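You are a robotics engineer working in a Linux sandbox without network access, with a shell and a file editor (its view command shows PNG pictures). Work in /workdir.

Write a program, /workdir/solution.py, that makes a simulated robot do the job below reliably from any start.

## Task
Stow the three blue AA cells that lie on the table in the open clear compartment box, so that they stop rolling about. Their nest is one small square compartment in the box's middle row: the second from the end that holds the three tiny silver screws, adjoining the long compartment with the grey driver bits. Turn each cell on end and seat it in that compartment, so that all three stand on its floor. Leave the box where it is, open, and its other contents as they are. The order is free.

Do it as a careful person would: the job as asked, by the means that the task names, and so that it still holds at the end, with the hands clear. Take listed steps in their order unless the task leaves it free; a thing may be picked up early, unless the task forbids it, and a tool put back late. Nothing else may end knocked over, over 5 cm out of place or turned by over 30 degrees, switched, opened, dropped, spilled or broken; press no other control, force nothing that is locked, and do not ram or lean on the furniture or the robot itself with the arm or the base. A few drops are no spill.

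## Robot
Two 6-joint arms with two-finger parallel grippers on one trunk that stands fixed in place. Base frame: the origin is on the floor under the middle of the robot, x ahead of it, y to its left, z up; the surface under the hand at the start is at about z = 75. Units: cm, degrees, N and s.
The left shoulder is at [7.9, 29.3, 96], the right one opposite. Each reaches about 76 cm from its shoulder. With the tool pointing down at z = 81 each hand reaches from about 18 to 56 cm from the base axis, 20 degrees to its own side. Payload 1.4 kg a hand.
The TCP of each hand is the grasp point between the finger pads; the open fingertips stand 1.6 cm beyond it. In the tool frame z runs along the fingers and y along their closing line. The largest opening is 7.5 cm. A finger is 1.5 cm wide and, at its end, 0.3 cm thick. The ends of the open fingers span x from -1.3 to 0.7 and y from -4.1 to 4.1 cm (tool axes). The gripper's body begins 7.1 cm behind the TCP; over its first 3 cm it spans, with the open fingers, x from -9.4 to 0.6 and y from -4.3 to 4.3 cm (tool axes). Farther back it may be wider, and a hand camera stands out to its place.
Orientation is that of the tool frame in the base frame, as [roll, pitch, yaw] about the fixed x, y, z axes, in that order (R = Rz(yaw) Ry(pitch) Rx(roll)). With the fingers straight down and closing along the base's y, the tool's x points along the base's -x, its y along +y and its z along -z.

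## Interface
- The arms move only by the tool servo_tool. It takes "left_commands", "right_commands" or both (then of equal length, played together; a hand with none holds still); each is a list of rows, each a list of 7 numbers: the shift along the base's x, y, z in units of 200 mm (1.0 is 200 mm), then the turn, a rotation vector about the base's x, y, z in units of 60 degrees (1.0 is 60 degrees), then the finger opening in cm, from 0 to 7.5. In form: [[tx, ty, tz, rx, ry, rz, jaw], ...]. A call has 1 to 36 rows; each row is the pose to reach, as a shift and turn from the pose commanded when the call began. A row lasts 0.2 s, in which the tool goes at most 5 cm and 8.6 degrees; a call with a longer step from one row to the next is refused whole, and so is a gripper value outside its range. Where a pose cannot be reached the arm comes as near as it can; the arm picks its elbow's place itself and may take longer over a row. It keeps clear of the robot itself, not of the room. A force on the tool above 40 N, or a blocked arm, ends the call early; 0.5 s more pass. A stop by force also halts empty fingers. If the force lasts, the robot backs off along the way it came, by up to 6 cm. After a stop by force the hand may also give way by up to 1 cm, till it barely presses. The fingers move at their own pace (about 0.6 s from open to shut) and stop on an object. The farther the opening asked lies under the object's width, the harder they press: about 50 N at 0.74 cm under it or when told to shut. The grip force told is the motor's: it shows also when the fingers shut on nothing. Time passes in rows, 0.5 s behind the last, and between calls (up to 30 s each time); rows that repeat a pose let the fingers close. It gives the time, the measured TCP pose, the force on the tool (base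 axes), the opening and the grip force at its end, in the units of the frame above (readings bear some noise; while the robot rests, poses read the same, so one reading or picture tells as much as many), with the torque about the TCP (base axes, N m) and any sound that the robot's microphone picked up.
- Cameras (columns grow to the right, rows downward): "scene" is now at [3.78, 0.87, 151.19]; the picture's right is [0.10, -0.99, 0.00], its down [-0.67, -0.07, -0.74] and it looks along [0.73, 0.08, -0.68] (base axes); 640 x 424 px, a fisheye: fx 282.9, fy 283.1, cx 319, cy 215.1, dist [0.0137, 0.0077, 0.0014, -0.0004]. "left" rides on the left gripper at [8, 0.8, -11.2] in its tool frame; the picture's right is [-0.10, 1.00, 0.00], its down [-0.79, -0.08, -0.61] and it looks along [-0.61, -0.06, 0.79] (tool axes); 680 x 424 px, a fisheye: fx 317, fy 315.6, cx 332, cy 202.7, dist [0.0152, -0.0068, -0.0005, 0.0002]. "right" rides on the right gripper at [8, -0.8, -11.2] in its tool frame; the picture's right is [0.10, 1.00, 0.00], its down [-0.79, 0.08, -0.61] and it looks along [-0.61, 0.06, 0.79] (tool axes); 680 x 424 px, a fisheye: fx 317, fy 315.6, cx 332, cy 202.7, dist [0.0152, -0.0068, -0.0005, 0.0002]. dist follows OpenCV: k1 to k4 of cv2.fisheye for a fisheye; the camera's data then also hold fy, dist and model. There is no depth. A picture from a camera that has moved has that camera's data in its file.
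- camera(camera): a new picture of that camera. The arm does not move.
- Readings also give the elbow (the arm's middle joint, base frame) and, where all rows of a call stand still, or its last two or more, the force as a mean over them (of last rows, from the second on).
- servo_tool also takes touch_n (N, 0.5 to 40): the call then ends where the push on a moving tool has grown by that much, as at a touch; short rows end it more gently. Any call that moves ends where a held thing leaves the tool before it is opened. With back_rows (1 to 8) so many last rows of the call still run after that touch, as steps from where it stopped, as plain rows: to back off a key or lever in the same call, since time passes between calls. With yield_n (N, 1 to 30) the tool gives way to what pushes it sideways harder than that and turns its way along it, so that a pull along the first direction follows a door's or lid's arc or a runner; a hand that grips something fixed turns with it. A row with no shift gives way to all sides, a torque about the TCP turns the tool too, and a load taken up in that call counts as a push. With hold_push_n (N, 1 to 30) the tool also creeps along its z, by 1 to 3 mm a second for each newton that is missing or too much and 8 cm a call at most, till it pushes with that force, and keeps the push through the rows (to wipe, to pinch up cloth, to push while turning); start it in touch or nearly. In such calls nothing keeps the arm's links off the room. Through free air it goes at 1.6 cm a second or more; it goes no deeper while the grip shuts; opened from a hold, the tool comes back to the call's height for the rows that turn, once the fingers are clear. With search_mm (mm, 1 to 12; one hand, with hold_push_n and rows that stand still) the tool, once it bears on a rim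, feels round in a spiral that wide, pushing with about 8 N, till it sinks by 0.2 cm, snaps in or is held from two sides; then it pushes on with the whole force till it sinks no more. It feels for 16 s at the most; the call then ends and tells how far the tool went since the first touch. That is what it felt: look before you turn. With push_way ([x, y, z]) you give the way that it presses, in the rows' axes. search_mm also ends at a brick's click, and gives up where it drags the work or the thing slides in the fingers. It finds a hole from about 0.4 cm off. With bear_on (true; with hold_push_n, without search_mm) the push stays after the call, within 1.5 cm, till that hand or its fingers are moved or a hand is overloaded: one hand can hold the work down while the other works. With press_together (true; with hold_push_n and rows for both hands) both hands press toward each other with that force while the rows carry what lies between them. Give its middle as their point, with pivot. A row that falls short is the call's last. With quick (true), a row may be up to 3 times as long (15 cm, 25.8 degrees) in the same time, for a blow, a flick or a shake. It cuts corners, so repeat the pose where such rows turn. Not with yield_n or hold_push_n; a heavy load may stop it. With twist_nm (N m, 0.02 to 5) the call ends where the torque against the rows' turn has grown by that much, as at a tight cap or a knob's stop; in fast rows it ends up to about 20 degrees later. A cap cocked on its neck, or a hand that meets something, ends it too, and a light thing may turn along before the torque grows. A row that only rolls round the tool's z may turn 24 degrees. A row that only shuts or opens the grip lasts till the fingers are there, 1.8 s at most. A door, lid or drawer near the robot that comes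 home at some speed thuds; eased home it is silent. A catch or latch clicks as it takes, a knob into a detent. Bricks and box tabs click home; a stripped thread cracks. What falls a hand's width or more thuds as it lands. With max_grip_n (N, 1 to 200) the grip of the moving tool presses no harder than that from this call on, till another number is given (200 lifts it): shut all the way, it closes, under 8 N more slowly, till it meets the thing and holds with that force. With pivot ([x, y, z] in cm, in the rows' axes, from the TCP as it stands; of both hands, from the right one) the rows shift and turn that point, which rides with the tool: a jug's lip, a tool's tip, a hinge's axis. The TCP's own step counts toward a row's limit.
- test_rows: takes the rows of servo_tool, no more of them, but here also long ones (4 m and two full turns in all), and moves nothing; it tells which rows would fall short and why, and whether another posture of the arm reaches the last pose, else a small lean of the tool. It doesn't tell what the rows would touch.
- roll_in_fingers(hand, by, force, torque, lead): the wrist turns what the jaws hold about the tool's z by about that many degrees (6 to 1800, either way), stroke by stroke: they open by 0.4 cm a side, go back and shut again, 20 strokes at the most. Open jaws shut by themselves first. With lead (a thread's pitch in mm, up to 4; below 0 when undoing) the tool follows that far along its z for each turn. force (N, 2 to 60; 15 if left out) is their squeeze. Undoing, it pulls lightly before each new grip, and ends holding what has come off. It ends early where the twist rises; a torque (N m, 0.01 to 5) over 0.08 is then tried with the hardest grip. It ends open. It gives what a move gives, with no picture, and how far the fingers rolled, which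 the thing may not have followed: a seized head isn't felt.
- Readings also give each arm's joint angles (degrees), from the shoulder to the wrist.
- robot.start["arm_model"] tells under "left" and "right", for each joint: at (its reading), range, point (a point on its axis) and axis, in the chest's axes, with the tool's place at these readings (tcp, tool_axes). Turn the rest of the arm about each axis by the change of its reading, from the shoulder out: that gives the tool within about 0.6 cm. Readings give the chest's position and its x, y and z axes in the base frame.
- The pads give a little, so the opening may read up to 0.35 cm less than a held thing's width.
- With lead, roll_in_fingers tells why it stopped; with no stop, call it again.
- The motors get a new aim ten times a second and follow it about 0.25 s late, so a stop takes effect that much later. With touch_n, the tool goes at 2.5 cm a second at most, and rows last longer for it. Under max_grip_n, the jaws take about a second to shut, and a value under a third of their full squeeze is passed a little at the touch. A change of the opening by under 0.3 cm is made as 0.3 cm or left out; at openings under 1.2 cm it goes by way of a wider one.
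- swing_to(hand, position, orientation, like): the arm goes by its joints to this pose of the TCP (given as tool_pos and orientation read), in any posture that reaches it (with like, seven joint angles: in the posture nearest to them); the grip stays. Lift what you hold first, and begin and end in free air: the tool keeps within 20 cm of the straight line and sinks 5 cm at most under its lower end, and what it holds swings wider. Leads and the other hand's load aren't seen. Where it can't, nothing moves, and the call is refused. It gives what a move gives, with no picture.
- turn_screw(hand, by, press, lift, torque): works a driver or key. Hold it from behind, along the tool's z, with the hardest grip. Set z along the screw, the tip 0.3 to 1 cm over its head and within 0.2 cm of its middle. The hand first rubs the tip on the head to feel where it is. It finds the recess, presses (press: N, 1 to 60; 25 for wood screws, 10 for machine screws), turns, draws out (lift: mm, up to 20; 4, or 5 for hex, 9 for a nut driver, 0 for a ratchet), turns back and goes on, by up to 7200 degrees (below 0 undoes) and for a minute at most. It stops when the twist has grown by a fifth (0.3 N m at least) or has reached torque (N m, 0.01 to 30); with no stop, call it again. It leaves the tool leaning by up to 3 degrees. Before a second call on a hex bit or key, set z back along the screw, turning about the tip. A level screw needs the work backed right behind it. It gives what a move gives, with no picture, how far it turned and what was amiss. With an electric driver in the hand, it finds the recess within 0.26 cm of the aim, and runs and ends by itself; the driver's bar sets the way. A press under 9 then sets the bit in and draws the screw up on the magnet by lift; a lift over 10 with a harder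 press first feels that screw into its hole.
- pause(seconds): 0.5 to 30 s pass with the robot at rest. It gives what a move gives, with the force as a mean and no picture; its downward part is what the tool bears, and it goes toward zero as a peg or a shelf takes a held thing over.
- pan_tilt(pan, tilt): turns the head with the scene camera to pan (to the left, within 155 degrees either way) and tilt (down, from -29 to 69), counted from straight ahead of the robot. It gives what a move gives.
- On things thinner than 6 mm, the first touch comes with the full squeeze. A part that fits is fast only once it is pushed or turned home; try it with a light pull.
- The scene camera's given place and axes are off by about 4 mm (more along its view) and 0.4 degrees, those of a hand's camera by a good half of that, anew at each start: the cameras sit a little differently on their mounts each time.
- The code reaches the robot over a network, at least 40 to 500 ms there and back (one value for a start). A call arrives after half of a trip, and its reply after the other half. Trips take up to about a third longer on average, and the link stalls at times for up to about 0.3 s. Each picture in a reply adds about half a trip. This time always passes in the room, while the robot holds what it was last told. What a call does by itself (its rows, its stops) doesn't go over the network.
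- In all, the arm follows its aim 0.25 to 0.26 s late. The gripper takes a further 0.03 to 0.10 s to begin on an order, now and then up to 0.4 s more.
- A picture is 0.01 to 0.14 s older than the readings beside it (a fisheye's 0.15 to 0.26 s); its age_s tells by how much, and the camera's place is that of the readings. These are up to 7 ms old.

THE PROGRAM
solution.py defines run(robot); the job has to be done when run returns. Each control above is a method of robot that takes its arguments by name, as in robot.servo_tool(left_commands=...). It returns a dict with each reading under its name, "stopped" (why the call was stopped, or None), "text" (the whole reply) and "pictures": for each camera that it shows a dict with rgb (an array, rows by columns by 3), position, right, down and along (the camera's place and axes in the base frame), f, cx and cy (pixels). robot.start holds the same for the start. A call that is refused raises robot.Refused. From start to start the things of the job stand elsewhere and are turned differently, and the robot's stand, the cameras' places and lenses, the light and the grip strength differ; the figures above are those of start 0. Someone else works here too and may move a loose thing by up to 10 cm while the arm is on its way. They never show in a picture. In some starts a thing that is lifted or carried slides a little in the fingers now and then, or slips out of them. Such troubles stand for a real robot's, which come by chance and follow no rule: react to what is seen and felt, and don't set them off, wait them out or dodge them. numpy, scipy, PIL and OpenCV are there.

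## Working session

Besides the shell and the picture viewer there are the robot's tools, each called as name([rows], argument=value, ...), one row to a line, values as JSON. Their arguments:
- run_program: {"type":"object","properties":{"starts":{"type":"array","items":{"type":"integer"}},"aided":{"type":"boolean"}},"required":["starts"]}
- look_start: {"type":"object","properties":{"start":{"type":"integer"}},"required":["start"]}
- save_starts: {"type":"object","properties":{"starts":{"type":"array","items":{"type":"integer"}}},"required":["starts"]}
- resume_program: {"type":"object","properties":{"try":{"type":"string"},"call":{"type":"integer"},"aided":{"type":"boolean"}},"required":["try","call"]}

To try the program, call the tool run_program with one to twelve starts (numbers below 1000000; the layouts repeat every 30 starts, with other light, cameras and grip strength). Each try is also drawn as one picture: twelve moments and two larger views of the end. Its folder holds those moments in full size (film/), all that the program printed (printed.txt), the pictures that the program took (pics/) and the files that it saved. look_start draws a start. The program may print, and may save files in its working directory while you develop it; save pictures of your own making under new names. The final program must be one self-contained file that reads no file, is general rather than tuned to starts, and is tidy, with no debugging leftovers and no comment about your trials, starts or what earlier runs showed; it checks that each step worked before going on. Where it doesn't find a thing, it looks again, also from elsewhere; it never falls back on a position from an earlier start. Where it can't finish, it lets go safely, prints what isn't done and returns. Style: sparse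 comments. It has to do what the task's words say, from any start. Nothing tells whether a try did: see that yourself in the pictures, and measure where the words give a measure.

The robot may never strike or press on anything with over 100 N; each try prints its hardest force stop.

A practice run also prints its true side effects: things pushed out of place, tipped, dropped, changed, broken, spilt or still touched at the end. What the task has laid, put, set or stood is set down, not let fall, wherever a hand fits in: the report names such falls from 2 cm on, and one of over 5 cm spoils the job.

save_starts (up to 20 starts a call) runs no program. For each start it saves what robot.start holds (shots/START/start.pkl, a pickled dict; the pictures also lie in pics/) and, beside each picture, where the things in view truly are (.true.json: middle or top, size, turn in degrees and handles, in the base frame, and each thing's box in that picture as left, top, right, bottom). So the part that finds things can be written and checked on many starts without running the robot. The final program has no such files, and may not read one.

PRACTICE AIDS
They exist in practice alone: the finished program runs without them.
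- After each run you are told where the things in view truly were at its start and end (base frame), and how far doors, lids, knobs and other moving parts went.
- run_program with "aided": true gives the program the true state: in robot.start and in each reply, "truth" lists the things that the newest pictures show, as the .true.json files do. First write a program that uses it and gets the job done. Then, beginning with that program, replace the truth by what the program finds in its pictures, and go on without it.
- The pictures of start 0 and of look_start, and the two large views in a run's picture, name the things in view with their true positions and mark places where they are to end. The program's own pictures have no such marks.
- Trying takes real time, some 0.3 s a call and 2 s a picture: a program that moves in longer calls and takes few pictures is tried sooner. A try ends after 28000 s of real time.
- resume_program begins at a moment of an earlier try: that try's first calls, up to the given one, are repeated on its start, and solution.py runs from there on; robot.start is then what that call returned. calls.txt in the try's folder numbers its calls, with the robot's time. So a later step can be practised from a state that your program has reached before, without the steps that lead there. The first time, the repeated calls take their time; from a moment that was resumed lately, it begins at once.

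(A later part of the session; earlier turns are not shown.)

run_program(starts=[6,0,2,8], aided=true)

```text
start 6: the program ran to its end; ended at 435 s after 219 calls; force stops 0; side effects: none; picture: runs/015_start6/film.png
truly, at the start (base frame, cm): aa battery middle [56.2, 23.1, 75.7], turned -169.0 degrees; spare compartment top [52.9, -11.6, 75.2], turned 90.0 degrees; aa battery middle [43.2, -23.8, 75.7], turned 63.0 degrees; aa battery middle [43.3, 23.7, 75.7], turned 71.0 degrees; bit holder middle [45.9, -10.1, 75.6], turned 88.0 degrees; cross driver bit middle [47.1, -11.4, 75.5], turned -92.0 degrees; flat driver bit middle [47.1, -12.4, 75.5], turned -90.0 degrees; steel bolt middle [45.5, -3.9, 75.4], turned -83.0 degrees; steel bolt middle [45.7, -2.8, 75.4], turned 94.0 degrees; steel bolt middle [45.8, -1.3, 75.4], turned 89.0 degrees; compartment box middle [51.8, -5.0, 76.9], turned 90.0 degrees; servo lead hank middle [59.6, -8.9, 76.4], turned 90.0 degrees; servo lead hank middle [59.6, -15.2, 76.7], turned 90.0 degrees; servo lead hank middle [59.6, -1.0, 76.4], turned 90.0 degrees; compartment box lid middle [70.1, -5.0, 78.0], turned to 181.0 degrees (shut 0.0, open 181.0)
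truly, at the end (base frame, cm): aa battery middle [52.8, -10.9, 77.7], turned 164.0 degrees; spare compartment top [53.0, -11.6, 75.2], turned 90.0 degrees; aa battery middle [52.0, -12.6, 77.7], turned 164.0 degrees; flat driver bit middle [47.1, -12.4, 75.5], turned -90.0 degrees; cross driver bit middle [47.1, -11.4, 75.5], turned -92.0 degrees; rudder middle [68.4, 55.7, 90.6], turned to 0.0 degrees (shut 0.0, open 25.0); bit holder middle [46.0, -10.1, 75.6], turned 88.0 degrees; elevator middle [69.1, 55.9, 84.2], turned to -0.0 degrees (shut 0.0, open 25.0)
truly, parts that move: compartment box lid turns from 0 (shut) to 181 (open) degrees: 181 at the start, 181 to 181 on the way, 181 at the end; rudder turns from 0 (shut) to 25 (open) degrees: 0 at the start, 0 to 0 on the way, 0 at the end; left box catch turns from 0 (shut) to 80 (open) degrees: 80 at the start, 80 to 80 on the way, 80 at the end; right box catch turns from 0 (shut) to 80 (open) degrees: 80 at the start, 80 to 80 on the way, 80 at the end; kitchen scale tare button slides from 0 (shut) to 2 (open) mm: -0 at the start, -0 to -0 on the way, -0 at the end; servo tester knob turns from -120 (shut) to 120 (open) degrees: -120 at the start, -120 to -120 on the way, -120 at the end; elevator turns from 0 (shut) to 25 (open) degrees: -0 at the start, -0 to -0 on the way, -0 at the end
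seated 3

start 0: the program ran to its end; ended at 286 s after 171 calls; force stops 0; side effects: none; picture: runs/015_start0/film.png
truly, at the start (base frame, cm): aa battery middle [39.0, 33.8, 75.7], turned 122.0 degrees; spare compartment top [48.0, -6.6, 75.2], turned 90.0 degrees; aa battery middle [50.1, -25.8, 75.7], turned 69.0 degrees; aa battery middle [49.6, 17.4, 75.7], turned -69.0 degrees; nylon wing screw middle [40.7, 7.8, 75.5], turned -90.0 degrees; nylon wing screw middle [40.5, 6.9, 75.5], turned 90.0 degrees; nylon wing screw middle [40.7, 6.0, 75.5], turned -90.0 degrees; nylon wing screw middle [40.5, 5.1, 75.5], turned 90.0 degrees; steel bolt middle [40.8, 3.7, 75.4], turned 89.0 degrees; bit holder middle [40.9, -5.1, 75.6], turned 88.0 degrees; brass bolt middle [41.1, 2.8, 75.4], turned -88.0 degrees; steel bolt middle [40.7, 2.2, 75.4], turned 94.0 degrees; flat driver bit middle [42.1, -7.4, 75.5], turned -90.0 degrees; cross driver bit middle [42.1, -6.4, 75.5], turned -92.0 degrees; steel bolt middle [40.5, 1.1, 75.4], turned -83.0 degrees; steel bolt middle [40.8, 0.7, 75.4], turned 96.0 degrees
truly, at the end (base frame, cm): aa battery middle [47.2, -7.4, 77.7], turned -1.0 degrees; spare compartment top [48.0, -6.6, 75.2], turned 90.0 degrees; aa battery middle [47.1, -19.7, 77.5], turned -77.0 degrees; aa battery middle [49.6, 17.4, 75.7], turned -69.0 degrees; hex nut middle [39.6, 11.6, 75.4], turned 130.0 degrees; rudder middle [63.4, 60.7, 90.6], turned to 0.0 degrees (shut 0.0, open 25.0); elevator middle [64.1, 60.9, 84.2], turned to -0.0 degrees (shut 0.0, open 25.0); nylon wing screw middle [40.7, 7.8, 75.5], turned -90.0 degrees; flat driver bit middle [42.1, -7.4, 75.5], turned -90.0 degrees; nylon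 wing screw middle [40.5, 6.9, 75.5], turned 90.0 degrees; cross driver bit middle [42.1, -6.4, 75.5], turned -92.0 degrees; pliers middle [65.8, -41.7, 75.8], turned -118.0 degrees; nylon wing screw middle [40.7, 6.0, 75.5], turned -90.0 degrees; bit holder middle [40.9, -5.1, 75.6], turned 88.0 degrees
truly, parts that move: rudder turns from 0 (shut) to 25 (open) degrees: 0 at the start, 0 to 0 on the way, 0 at the end; elevator turns from 0 (shut) to 25 (open) degrees: -0 at the start, -0 to -0 on the way, -0 at the end; compartment box lid turns from 0 (shut) to 181 (open) degrees: 181 at the start, 181 to 181 on the way, 181 at the end; servo tester knob turns from -120 (shut) to 120 (open) degrees: -120 at the start, -120 to -120 on the way, -120 at the end; servo tester power button slides from 0 (shut) to 2 (open) mm: -0 at the start, -0 to -0 on the way, -0 at the end; left box catch turns from 0 (shut) to 80 (open) degrees: 80 at the start, 80 to 80 on the way, 80 at the end; kitchen scale tare button slides from 0 (shut) to 2 (open) mm: -0 at the start, -0 to -0 on the way, -0 at the end; tail wheel turns from 0 (shut) to 360 (open) degrees: -0 at the start, -0 to -0 on the way, -0 at the end
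Setback: the cell is not where it was
Setback: the cell is not where it was
Setback: something is in the way of the left hand
Setback: the cell is not where it was
seated 1

start 2: the program ran to its end; ended at 453 s after 267 calls; force stops 0; side effects: none; picture: runs/015_start2/film.png
truly, at the start (base frame, cm): aa battery middle [54.3, 24.3, 75.7], turned -29.0 degrees; spare compartment top [52.9, -11.6, 75.2], turned 90.0 degrees; aa battery middle [56.0, -29.0, 75.7], turned -55.0 degrees; aa battery middle [40.1, 21.0, 75.7], turned 93.0 degrees; bit holder middle [45.9, -10.1, 75.6], turned 88.0 degrees; steel bolt middle [45.5, -3.9, 75.4], turned -83.0 degrees; steel bolt middle [45.8, -1.3, 75.4], turned 89.0 degrees; nylon wing screw middle [45.5, 0.1, 75.5], turned 90.0 degrees; nylon wing screw middle [45.5, 1.9, 75.5], turned 90.0 degrees; cross driver bit middle [47.1, -11.4, 75.5], turned -92.0 degrees; nylon wing screw middle [45.7, 1.0, 75.5], turned -90.0 degrees; flat driver bit middle [47.1, -12.4, 75.5], turned -90.0 degrees; nylon wing screw middle [45.7, 2.8, 75.5], turned -90.0 degrees; compartment box middle [51.8, -5.0, 76.9], turned 90.0 degrees; rudder middle [68.4, 55.7, 90.6], turned to 0.0 degrees (shut 0.0, open 25.0); elevator middle [69.1, 55.9, 84.2], turned to -0.0 degrees (shut 0.0, open 25.0)
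truly, at the end (base frame, cm): aa battery middle [53.3, -10.6, 77.7], turned 164.0 degrees; spare compartment top [53.1, -11.7, 75.2], turned 90.0 degrees; aa battery middle [53.9, -12.6, 77.7], turned 164.0 degrees; aa battery middle [52.2, -12.4, 77.7], turned 164.0 degrees; short screw middle [45.7, -16.8, 75.4], turned 142.0 degrees; flat driver bit middle [47.1, -12.4, 75.5], turned -90.0 degrees; cross driver bit middle [47.2, -11.5, 75.5], turned -92.0 degrees; bit holder middle [46.0, -10.2, 75.7], turned 89.0 degrees; rudder middle [68.4, 55.7, 90.6], turned to 0.0 degrees (shut 0.0, open 25.0); black screw middle [45.0, -7.3, 75.5], turned 44.0 degrees
truly, parts that move: rudder turns from 0 (shut) to 25 (open) degrees: 0 at the start, 0 to 0 on the way, 0 at the end; elevator turns from 0 (shut) to 25 (open) degrees: -0 at the start, -0 to -0 on the way, -0 at the end; compartment box lid turns from 0 (shut) to 181 (open) degrees: 181 at the start, 181 to 181 on the way, 181 at the end; left box catch turns from 0 (shut) to 80 (open) degrees: 80 at the start, 80 to 80 on the way, 80 at the end; kitchen scale tare button slides from 0 (shut) to 2 (open) mm: -0 at the start, -0 to -0 on the way, -0 at the end
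seated 3

start 8: the program ran to its end; ended at 510 s after 253 calls; force stops 0; side effects: none; picture: runs/015_start8/film.png
truly, at the start (base frame, cm): aa battery middle [41.1, 24.9, 75.7], turned -27.0 degrees; spare compartment top [42.9, -11.6, 75.2], turned 90.0 degrees; aa battery middle [28.3, -20.8, 75.7], turned 153.0 degrees; aa battery middle [41.0, 13.0, 75.7], turned 111.0 degrees; flat driver bit middle [37.1, -12.4, 75.5], turned -90.0 degrees; cross driver bit middle [37.1, -11.4, 75.5], turned -92.0 degrees; bit holder middle [35.9, -10.1, 75.6], turned 88.0 degrees; black screw middle [35.0, -7.2, 75.5], turned 44.0 degrees; black screw middle [37.4, -5.7, 75.5], turned 83.0 degrees; servo lead hank middle [49.6, -15.2, 76.7], turned 90.0 degrees; compartment box middle [41.8, -5.0, 76.9], turned 90.0 degrees; steel bolt middle [35.8, -4.3, 75.4], turned 96.0 degrees; steel bolt middle [35.5, -3.9, 75.4], turned -83.0 degrees; steel bolt middle [35.7, -2.8, 75.4], turned 94.0 degrees; servo lead hank middle [49.6, -8.9, 76.4], turned 90.0 degrees; brass bolt middle [36.1, -2.2, 75.4], turned -88.0 degrees
truly, at the end (base frame, cm): aa battery middle [35.6, -32.3, 77.5], turned -42.0 degrees; spare compartment top [43.0, -11.6, 75.2], turned 90.0 degrees; aa battery middle [42.2, -12.5, 77.7], turned 167.0 degrees; aa battery middle [44.0, -12.0, 77.7], turned 167.0 degrees; rudder middle [58.4, 55.7, 90.6], turned to 0.0 degrees (shut 0.0, open 25.0); elevator middle [59.1, 55.9, 84.2], turned to -0.0 degrees (shut 0.0, open 25.0); flat driver bit middle [37.1, -12.4, 75.5], turned -90.0 degrees; cross driver bit middle [37.1, -11.4, 75.5], turned -92.0 degrees; bit holder middle [35.9, -10.1, 75.6], turned 88.0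 degrees; pliers middle [60.8, -46.7, 75.8], turned -118.0 degrees; tail wheel middle [60.8, 55.6, 76.3], turned to -0.0 degrees (shut 0.0, open 360.0); servo lead hank middle [49.6, -15.2, 76.7], turned 90.0 degrees; hex nut middle [36.2, 7.0, 75.4], turned 176.0 degrees; hex nut middle [34.6, 6.6, 75.4], turned 130.0 degrees; black screw middle [35.0, -7.2, 75.5], turned 44.0 degrees; hex nut middle [36.2, 5.3, 75.4], turned 153.0 degrees
truly, parts that move: rudder turns from 0 (shut) to 25 (open) degrees: 0 at the start, 0 to 0 on the way, 0 at the end; elevator turns from 0 (shut) to 25 (open) degrees: -0 at the start, -0 to -0 on the way, -0 at the end; tail wheel turns from 0 (shut) to 360 (open) degrees: -0 at the start, -0 to -0 on the way, -0 at the end
Setback: no hand can take the cell
Setback: no hand can take the cell
Setback: no hand can take the cell
Setback: the box is not where it was
seated 2
```

```bash
cd /workdir && wc -l src/* && cat src/a_vision.py
```

```text
  388 src/a_vision.py
  264 src/b_arm.py
  487 src/c_task.py
   78 src/z_debug.py
 1217 total
"""Stand three AA cells in one compartment of a clear box.

A lying cell is brought round if need be, taken aslant, turned on end and stood on the table.
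The right hand then takes it by its top and seats it. Both arms are calibrated on the box's rims.
"""
from contextlib import suppress
from functools import partial
from itertools import product

import cv2
import numpy as np
from scipy.optimize import least_squares
from scipy.spatial.transform import Rotation as Rot

UP = np.array([0.0, 0.0, 1.0])
TABLE = 75.0

# Cell: radius, half length, and the blue stretch along its axis (the plus end is positive).
RADIUS, HALF, BLUE = 0.71, 2.5, (-2.48, 1.4)
SHRINK = 0.7

# Box frame: origin under its middle, x towards the hinge, heights as in the base frame.
RIM, DIVIDER, FLOOR = 78.9, 78.64, 75.2
BOX_HALF = np.array([9.1, 13.2])
NEST, NEST_HALF = np.array([1.2, -6.52]), np.array([2.04, 2.1])


def rot(degrees):
    return Rot.from_rotvec(degrees, degrees=True).as_matrix()


def turn(R):
    return Rot.from_matrix(R).as_rotvec(degrees=True)


def unit(v):
    return v / np.linalg.norm(v, axis=-1, keepdims=True)


def heading(yaw):
    return np.array([np.cos(np.radians(yaw)), np.sin(np.radians(yaw)), 0.0])


def bearing(v):
    return np.degrees(np.arctan2(v[1], v[0]))


def wrap(angle):
    return (angle + 180) % 360 - 180


def level(p, z):
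    return np.array([p[0], p[1], z], float)


def apart(a, b):
    return np.hypot(a[0] - b[0], a[1] - b[1])


def sample(image, uv):
    return cv2.remap(image, uv[..., 0].astype(np.float32), uv[..., 1].astype(np.float32), cv2.INTER_LINEAR)


class View:
    """A fisheye picture with its camera's place p and axes R."""

    def __init__(self, picture):
        self.rgb = np.asarray(picture['rgb'], np.float32)
        self.p = np.array(picture['position'], float)
        self.R = Rot.from_matrix(np.array([picture[k] for k in ('right', 'down', 'along')]).T).as_matrix()
        self.f = np.array([picture['f'], picture['fy']])
        self.c = np.array([picture['cx'], picture['cy']])
        self.k = np.r_[np.array(picture['dist'])[::-1], 1]
        self.size = np.array(self.rgb.shape[1::-1])
        self.gray = self.rgb.mean(2)
        bright = self.gray > np.percentile(self.gray, 75)
        self.white = np.median(self.rgb[bright], axis=0)
        r, _, b = np.moveaxis(cv2.GaussianBlur(self.rgb / self.white, (0, 0), 0.6), 2, 0)
        self.blue = np.clip(((b - r) / (b + r + 0.25) - 0.1) / 0.2, 0, 1).astype(np.float32)
        self.glare = cv2.dilate((b > 1.3).astype(np.uint8), np.ones((3, 3)))

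    def project(self, points, p=None, R=None):
        X = (points - (self.p if p is None else p)) @ (self.R if R is None else R)
        r = np.hypot(X[..., 0], X[..., 1]) + 1e-9
        t = np.arctan2(r, X[..., 2])
        return X[..., :2] * (t * np.polyval(self.k, t * t) / r)[..., None] * self.f + self.c

    def rays(self, uv):
        m = (np.asarray(uv, float) - self.c) / self.f
        t = r = np.linalg.norm(m, axis=-1, keepdims=True) + 1e-9
        for _ in range(4):
            t = r / np.polyval(self.k, t * t)
        return np.concatenate([m * np.sin(t) / r, np.cos(t)], -1) @ self.R.T

    def ground(self, uv, z):
        d = self.rays(uv)
        return self.p + d * (z - self.p[2]) / np.minimum(d[..., 2:], -1e-3)

    def inside(self, uv):
        return ((uv > 2) & (uv < self.size - 3)).all(-1)

    def curvature(self, sigma):
        """Second derivatives of the log brightness, blanked round dark things."""
        g = cv2.GaussianBlur(np.log(self.gray + 8), (0, 0), sigma)
        H = np.dstack([cv2.Sobel(g, -1, 2, 0, ksize=1), cv2.Sobel(g, -1, 1, 1, ksize=1) / 2,
                       cv2.Sobel(g, -1, 0, 2, ksize=1)])
        lit = cv2.GaussianBlur(self.gray, (0, 0), 1) > 0.42 * self.white.mean()
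        return H * cv2.erode(lit.astype(np.uint8), np.ones((7, 7), np.uint8))[..., None] * sigma ** 2


def ridge(H, uv, normal):
    h, a, b = sample(H, uv), normal[..., 0], normal[..., 1]
    return -(h[..., 0] * a * a + h[..., 1] * a * b + h[..., 2] * b * b)


class Box:
    def __init__(self, x, y, yaw):
        self.p, self.yaw, self.R = np.array([x, y, 0.0]), yaw, rot(UP * yaw)

    def world(self, points):
        return np.asarray(points, float) @ self.R.T + self.p

    def local(self, points):
        return (np.asarray(points, float) - self.p) @ self.R

    def gap(self, points):
        """Level distance from the walls, negative inside."""
        d = np.abs(self.local(points)[..., :2]) - BOX_HALF
        return np.linalg.norm(np.maximum(d, 0), axis=-1) + np.minimum(d.max(-1), 0)

    def rims(self):
        """Points and directions along the top edges of walls and dividers."""
        rows = [(x, y, RIM if x < -8 else DIVIDER, 0, 1, 0)
                for x in (-8.43, -0.917, 3.317, 6.776) for y in np.arange(-12.8, 13, 0.4)]
        rows += [(x, y, DIVIDER, 1, 0, 0) for y in 4.347 * np.arange(-2, 3) for x in np.arange(-8.1, 6.7, 0.4)]
        rows += [(x, y, RIM, 1, 0, 0) for y in (-13.11, 13.11) for x in np.arange(-8.1, 9, 0.4)]
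        rows = np.array(rows)
        return self.world(rows[:, :3]), rows[:, 3:] @ self.R.T


def across(view, points, directions, p=None, R=None):
    uv = view.project(points, p, R)
    t = unit(view.project(points + 0.05 * directions, p, R) - uv)
    return uv, np.stack([-t[..., 1], t[..., 0]], -1)


def find_box(view):
    """Search the table for a grey rectangle with a grid, cables at its back and hardware at its front."""
    step = 0.25
    x, y = np.meshgrid(np.arange(-14, 14.1, step), np.arange(-17, 17.1, step), indexing='ij')
    shade = 0.16 * ((x > -10.7) & (x < 8.7) & (abs(y) < 13.2))
    shade += 0.25 * ((abs(x - 6.3) < 1.1) & (y > -12.5) & (y < 7.6)) + 0.13 * ((abs(x + 7.4) < 1.1) & (abs(y - 2.3) < 9.6))
    shade -= 0.12 * ((abs(x + 0.8) < 7.6) & (abs(y) < 9) & (abs((y + 2.17) % 4.347 - 2.17) < 0.2))
    axis = np.arange(-45, 45, step)
    grid = np.stack(np.meshgrid(axis, axis, DIVIDER, indexing='ij'), -1)[:, :, 0]

    def band_pass(image, valid):
        image, valid = (image * valid).astype(np.float32), valid.astype(np.float32)
        mean = cv2.GaussianBlur(image, (0, 0), 14) / (cv2.GaussianBlur(valid, (0, 0), 14) + 1e-3)
        return cv2.GaussianBlur(np.clip(image - mean, -0.25, 0.15) * valid, (0, 0), 1)

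    pattern = band_pass(-shade, np.ones_like(shade))
    pattern -= pattern.mean()

    def best_at(yaw):
        frame = Box(60, 0, yaw)
        top = sample(view.gray, view.project(frame.world(grid))) / view.white.mean()
        dark = cv2.morphologyEx((top < 0.5).astype(np.uint8), cv2.MORPH_OPEN, np.ones((11, 11)))
        top = band_pass(np.log(top + 0.02), 1 - cv2.dilate(dark, np.ones((9, 9))))
        score = cv2.matchTemplate(top, pattern, cv2.TM_CCOEFF_NORMED) * np.sqrt(
            np.clip(cv2.matchTemplate(top, pattern, cv2.TM_CCORR) / (pattern ** 2).sum(), 0, 0.7) / 0.7)
        at = np.array(np.unravel_index(score.argmax(), score.shape)) * step - [31, 28]
        return score.max(), *frame.world([*at, 0])[:2], yaw

    rough = max(best_at(yaw) for yaw in range(-42, 43, 3))[-1]
    score, *pose = max(best_at(rough + d) for d in np.arange(-2, 2.1, 0.5))
    return Box(*pose), score


def pixel_jacobian(view, points, p, R):
    uv = view.project(points, p, R)
    return np.stack([view.project(points, p + e[:3], rot(e[3:]) @ R) - uv for e in np.eye(6) * 1e-3], -1) * 1e3


def locate_camera(view, box, cov):
    """Fit the camera's pose to the box's rims, within cov of the view's own. Returns the share that matches, p, R, information."""
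    points, directions = box.rims()
    uv, normal = across(view, points, directions)
    seen = np.flatnonzero(view.inside(uv))[::2]
    if len(seen) < 30:
        return 0.0, view.p, view.R, None
    fine, coarse = view.curvature(1.3), view.curvature(2.0)
    uv, normal, root = uv[seen], normal[seen], np.linalg.cholesky(cov)
    J = pixel_jacobian(view, points[seen], view.p, view.R) @ root
    _, gain, axes = np.linalg.svd(np.einsum('pi,pij->pj', normal, J) / np.sqrt(len(seen)), full_matrices=False)

    def merit(Z):
        moved = uv + (Z @ J.reshape(-1, 6).T).reshape(len(Z), -1, 2)
        return np.clip(ridge(coarse, moved, normal), -0.01, 0.03).sum(1) - 0.02 * (Z ** 2).sum(1)

    rng = np.random.default_rng(0)
    Z = rng.normal(size=(int(np.clip(300 * gain[0], 600, 12000)), 6)) * 1.2
    value = merit(Z)
    for step, keep in ((2.5, 200), (2, 100), (1.5, 60), (1.2, 40), (1, 30), (0.7, 30)):
        Z = Z[np.argsort(-value)[:keep]]
        trial = Z[:, None] + (rng.normal(size=(keep, 30, 6)) * np.minimum(step / gain / 1.5, 0.7)) @ axes
        trial[:, 0] = Z
        values = merit(trial.reshape(-1, 6)).reshape(keep, -1)
        Z, value = trial[np.arange(keep), values.argmax(1)], values.max(1)
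    seeds = []
    for z in Z[np.argsort(-value)]:
        if all(np.linalg.norm(gain * (axes @ (z - other))) > 2.5 for other in seeds):
            seeds.append(z)

    def refine(x):
        p, R, prior = view.p + x[:3], rot(x[3:]) @ view.R, 0.3 * np.linalg.inv(cov)
        for width in (5, 4, 3, 2, 2):
            uv, normal = across(view, points, directions, p, R)
            s = np.arange(-width, width + 0.01, 0.25)
            profile = ridge(fine, uv[:, None] + s[:, None] * normal[:, None], normal[:, None])
            j = (profile * np.exp(-0.5 * (s / width) ** 2)).argmax(1)
            peak = profile[np.arange(len(j)), j]
            weight = trust = np.clip(peak / 0.03, 0, 1) * (peak > 0.006) * (np.abs(s[j]) < width)
            A = np.einsum('pi,pij->pj', normal, pixel_jacobian(view, points, p, R))
            for _ in range(4):
                N = A.T @ (A * weight[:, None])
                x = np.linalg.solve(N + prior, A.T @ (weight * s[j]) + prior @ np.r_[view.p - p, turn(view.R @ R.T)])
                weight = trust / (1 + ((s[j] - A @ x) / (0.4 * width)) ** 2) ** 2
            p, R = p + x[:3], rot(x[3:]) @ R
        uv, normal = across(view, points, directions, p, R)
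        response = np.clip(ridge(fine, uv[None], normal), -0.01, 0.04) / 0.04
        return response.sum(), np.count_nonzero(response), p, R, N / 0.3 ** 2

    fits = [refine(root @ z) for z in seeds[:4]]
    p, R = max(fits, key=lambda fit: fit[0])[2:4]
    if cov[1, 1] > 0.5:
        fits += [refine(np.r_[p - view.p + side * box.R[:, 1], turn(R @ view.R.T)]) for side in (-4.347, 4.347)]
    total, count, p, R, information = max(fits, key=lambda fit: fit[0])
    return total / max(count, 250), p, R, information


def fingertip(view, guess):
    """Pixel of a dark fingertip that points up the picture, near the guess."""
    u, v = np.round(guess).astype(int)
    patch = cv2.resize(view.gray[v - 25:v + 45, u - 30:u + 30], None, fx=4, fy=4, interpolation=cv2.INTER_CUBIC)
    dark, light = np.percentile(patch[-60:], 25), np.median(patch[:100])
    mask = cv2.morphologyEx((patch < 0.55 * dark + 0.45 * light).astype(np.uint8), cv2.MORPH_OPEN, np.ones((5, 5)))
    labels = cv2.connectedComponents(mask)[1]
    if light < 2 * dark or not labels[-1].any():
        return np.array([np.nan, np.nan])
    rows, cols = np.nonzero(labels == np.bincount(labels[-1][labels[-1] > 0]).argmax())
    return np.array([cols[rows < rows.min() + 20].mean(), rows.min() - 0.5]) / 4 - 0.375 + [u - 30, v - 25]


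class Cell:
    """Middle p, axis a towards the plus end, and how badly the picture fitted."""

    def __init__(self, p, a=UP, misfit=0.0):
        self.p, self.a, self.misfit = np.array(p, float), unit(np.array(a, float)), misfit
        self.evidence, self.seen_by, self.doubted = 0.0, None, False

    @property
    def lean(self):
        return np.degrees(np.arccos(min(1, abs(self.a[2]))))

    def spine(self):
        return self.p + np.linspace(-2, 2, 5)[:, None] * self.a


def blue_blobs(view, distance, strength=0.5, smallest=0.6):
    """Pixels of each blue patch that could be part of a cell at about that distance."""
    scale = view.f[0] / distance
    mask = (view.blue > strength).astype(np.uint8)
    mask = cv2.morphologyEx(mask, cv2.MORPH_OPEN, np.ones((int(0.12 * scale) | 1,) * 2))
    mask = cv2.morphologyEx(mask, cv2.MORPH_CLOSE, np.ones((int(1.1 * scale) | 1,) * 2))
    count, labels, stats, _ = cv2.connectedComponentsWithStats(mask)
    return [np.argwhere(labels == i)[:, ::-1] for i in range(1, count) if smallest < stats[i, 4] / scale ** 2 < 30]


def render(view, rays, cells, shrink=0.0):
    """Soft masks along the given rays: the cells' blue and their whole outline."""
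    blue = outline = np.zeros(len(rays))
    for cell in sorted(cells, key=lambda c: -np.linalg.norm(c.p - view.p)):
        offset = view.p - cell.p
        pixel = np.linalg.norm(offset) / view.f[0]
        cos, side = rays @ cell.a, np.cross(rays, cell.a)
        sin = np.linalg.norm(side, axis=1) + 1e-6
        miss = np.abs(side @ offset) / sin
        closest = (offset @ cell.a - (rays @ offset) * cos) / sin ** 2
        chord = cos / sin * np.sqrt(np.maximum(RADIUS ** 2 - miss ** 2, 0))

        def soft(*margins):
            return np.prod([0.5 + 0.5 * np.tanh(m / pixel - shrink) for m in margins], axis=0)

        hit = closest - chord
        whole = soft(RADIUS - miss, (HALF + np.abs(chord) - np.abs(closest)) * sin)
        blue = blue * (1 - whole) + soft(RADIUS - miss, (hit - BLUE[0]) * sin, (BLUE[1] - hit) * sin)
        outline = np.maximum(outline, whole)
    return blue, outline


def window(view, cells, margin):
    uv = view.project(np.vstack([cell.spine() for cell in cells]))
    reach = (RADIUS + margin) * view.f[0] / np.linalg.norm(cells[0].p - view.p)
    low = np.clip(uv.min(0) - reach, 0, view.size - 2).astype(int)
    high = np.clip(uv.max(0) + reach, low + 2, view.size).astype(int)
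    uv = np.stack(np.meshgrid(np.arange(low[0], high[0]), np.arange(low[1], high[1])), -1).reshape(-1, 2)
    return uv[:, 1], uv[:, 0], view.rays(uv)


def fit_cells(view, build, spread, margin=1.2):
    """Fit cells = build(x) to the blue of the picture; x is expected within spread of zero."""
    first = build(np.zeros(len(spread)))
    rows, cols, rays = window(view, first, margin)
    seen, clear = view.blue[rows, cols], 1 - view.glare[rows, cols]
    # Print and highlights leave holes within a patch's outline.
    holes = np.zeros_like(view.glare)
    for blob in blue_blobs(view, np.linalg.norm(first[0].p - view.p), 0.4):
        cv2.fillConvexPoly(holes, cv2.convexHull(blob.astype(np.int32)), 1)
    missing = 1 - 0.85 * holes[rows, cols]

    def mismatch(z):
        blue = render(view, rays, build(z[:-1] * spread), SHRINK + 0.3 * z[-1])[0]
        return np.where(blue > seen, missing, 1) * (blue - seen) * clear

    def residual(z):
        error = mismatch(z)
        return np.r_[error / np.sqrt(1 + (error / 0.7) ** 2), 1.5 * z]

    z = least_squares(residual, np.zeros(len(spread) + 1), method='lm', max_nfev=40 * len(spread), ftol=1e-4).x
    cells, error = build(z[:-1] * spread), np.abs(mismatch(z))
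    for cell in cells:
        cell.misfit = render(view, rays, [cell], -6)[1] @ error / (render(view, rays, [cell])[0] @ clear + 1)
    return cells


def shows(view, cell):
    """Whether the blue of the picture is where this cell would have it."""
    rows, cols, rays = window(view, [cell], 1.0)
    near, around = (render(view, rays, [cell], -margin)[1] @ view.blue[rows, cols] for margin in (5, 20))
    return near > max(0.08 * render(view, rays, [cell])[0].sum(), 0.75 * around)


def band_evidence(view, cell):
    """Positive if the silver band shows at the cell's plus end rather than at the other."""
    other = Cell(cell.p + sum(BLUE) * cell.a, -cell.a)
    rows, cols, rays = window(view, [cell, other], 1.0)
    g = np.log(view.gray + 20)
    texture = np.abs(cv2.GaussianBlur(g, (0, 0), 0.9) - cv2.GaussianBlur(g, (0, 0), 2.0))[rows, cols]
    energy = []
    for one, two in ((cell, other), (other, cell)):
        only = render(view, rays, [one], -1)[1] * (1 - render(view, rays, [two], -5)[1])
        energy.append((only * texture).sum() / (only.sum() + 1e-6) + 1e-3)
    return np.log(energy[0] / energy[1]), other


def read_cell(view, blob):
    """The cell, lying or standing on the table, that best explains a blue patch."""
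    spot = view.ground(blob, TABLE + RADIUS)
    middle = spot.mean(0)
    yaw = bearing(np.linalg.svd(spot[:, :2] - middle[:2], full_matrices=False)[2][0])
    lying = Cell(middle - sum(BLUE) / 2 * heading(yaw), heading(yaw))
    for _ in range(2):
        first = lying
        lying = fit_cells(view, lambda x: [Cell(level(first.p, middle[2]) + x[:3], rot(UP * x[3]) @ first.a)],
                          np.array([1, 1, 0.1, 20]))[0]
        evidence, flipped = band_evidence(view, lying)
        if evidence > 0:
            break
        flipped.misfit, lying = lying.misfit, flipped
    lying.evidence = abs(evidence)
    middle = level(view.ground(blob, TABLE + HALF + sum(BLUE) / 2).mean(0), TABLE + HALF)
    standing = fit_cells(view, lambda x: [Cell(middle + x)], np.array([1, 1, 0.05]))[0]
    return min(lying, standing, key=lambda cell: cell.misfit + 0.1 * abs(cell.p[2] - TABLE - max(RADIUS, HALF * cell.a[2])))


def find_top(view, spot, reach):
    """Where within reach of a spot the outline of a standing cell's top shows best, and how well."""
    colour = cv2.GaussianBlur(np.log(view.rgb + 20), (0, 0), 0.8)
    axis = np.arange(-reach, reach + 0.01, 0.04)
    places = spot + np.stack(np.meshgrid(axis, axis, 0), -1).reshape(-1, 1, 3)
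    ring = np.array([heading(bearing(view.p - spot) + a) for a in range(0, 360, 10)])
    front = ring[np.r_[:8, -7:0]]
    points = np.vstack([RADIUS * ring + (HALF - 0.1) * UP, RADIUS * front + BLUE[1] * UP])
    uv, normal = across(view, places + points, np.cross(UP, np.vstack([ring, front])))
    edge = np.abs(sample(colour, uv + 0.7 * normal) - sample(colour, uv - 0.7 * normal)).max(-1)
    score = np.minimum(edge / 0.12, 1).mean(1)
    return places[score.argmax(), 0], score.max()
```

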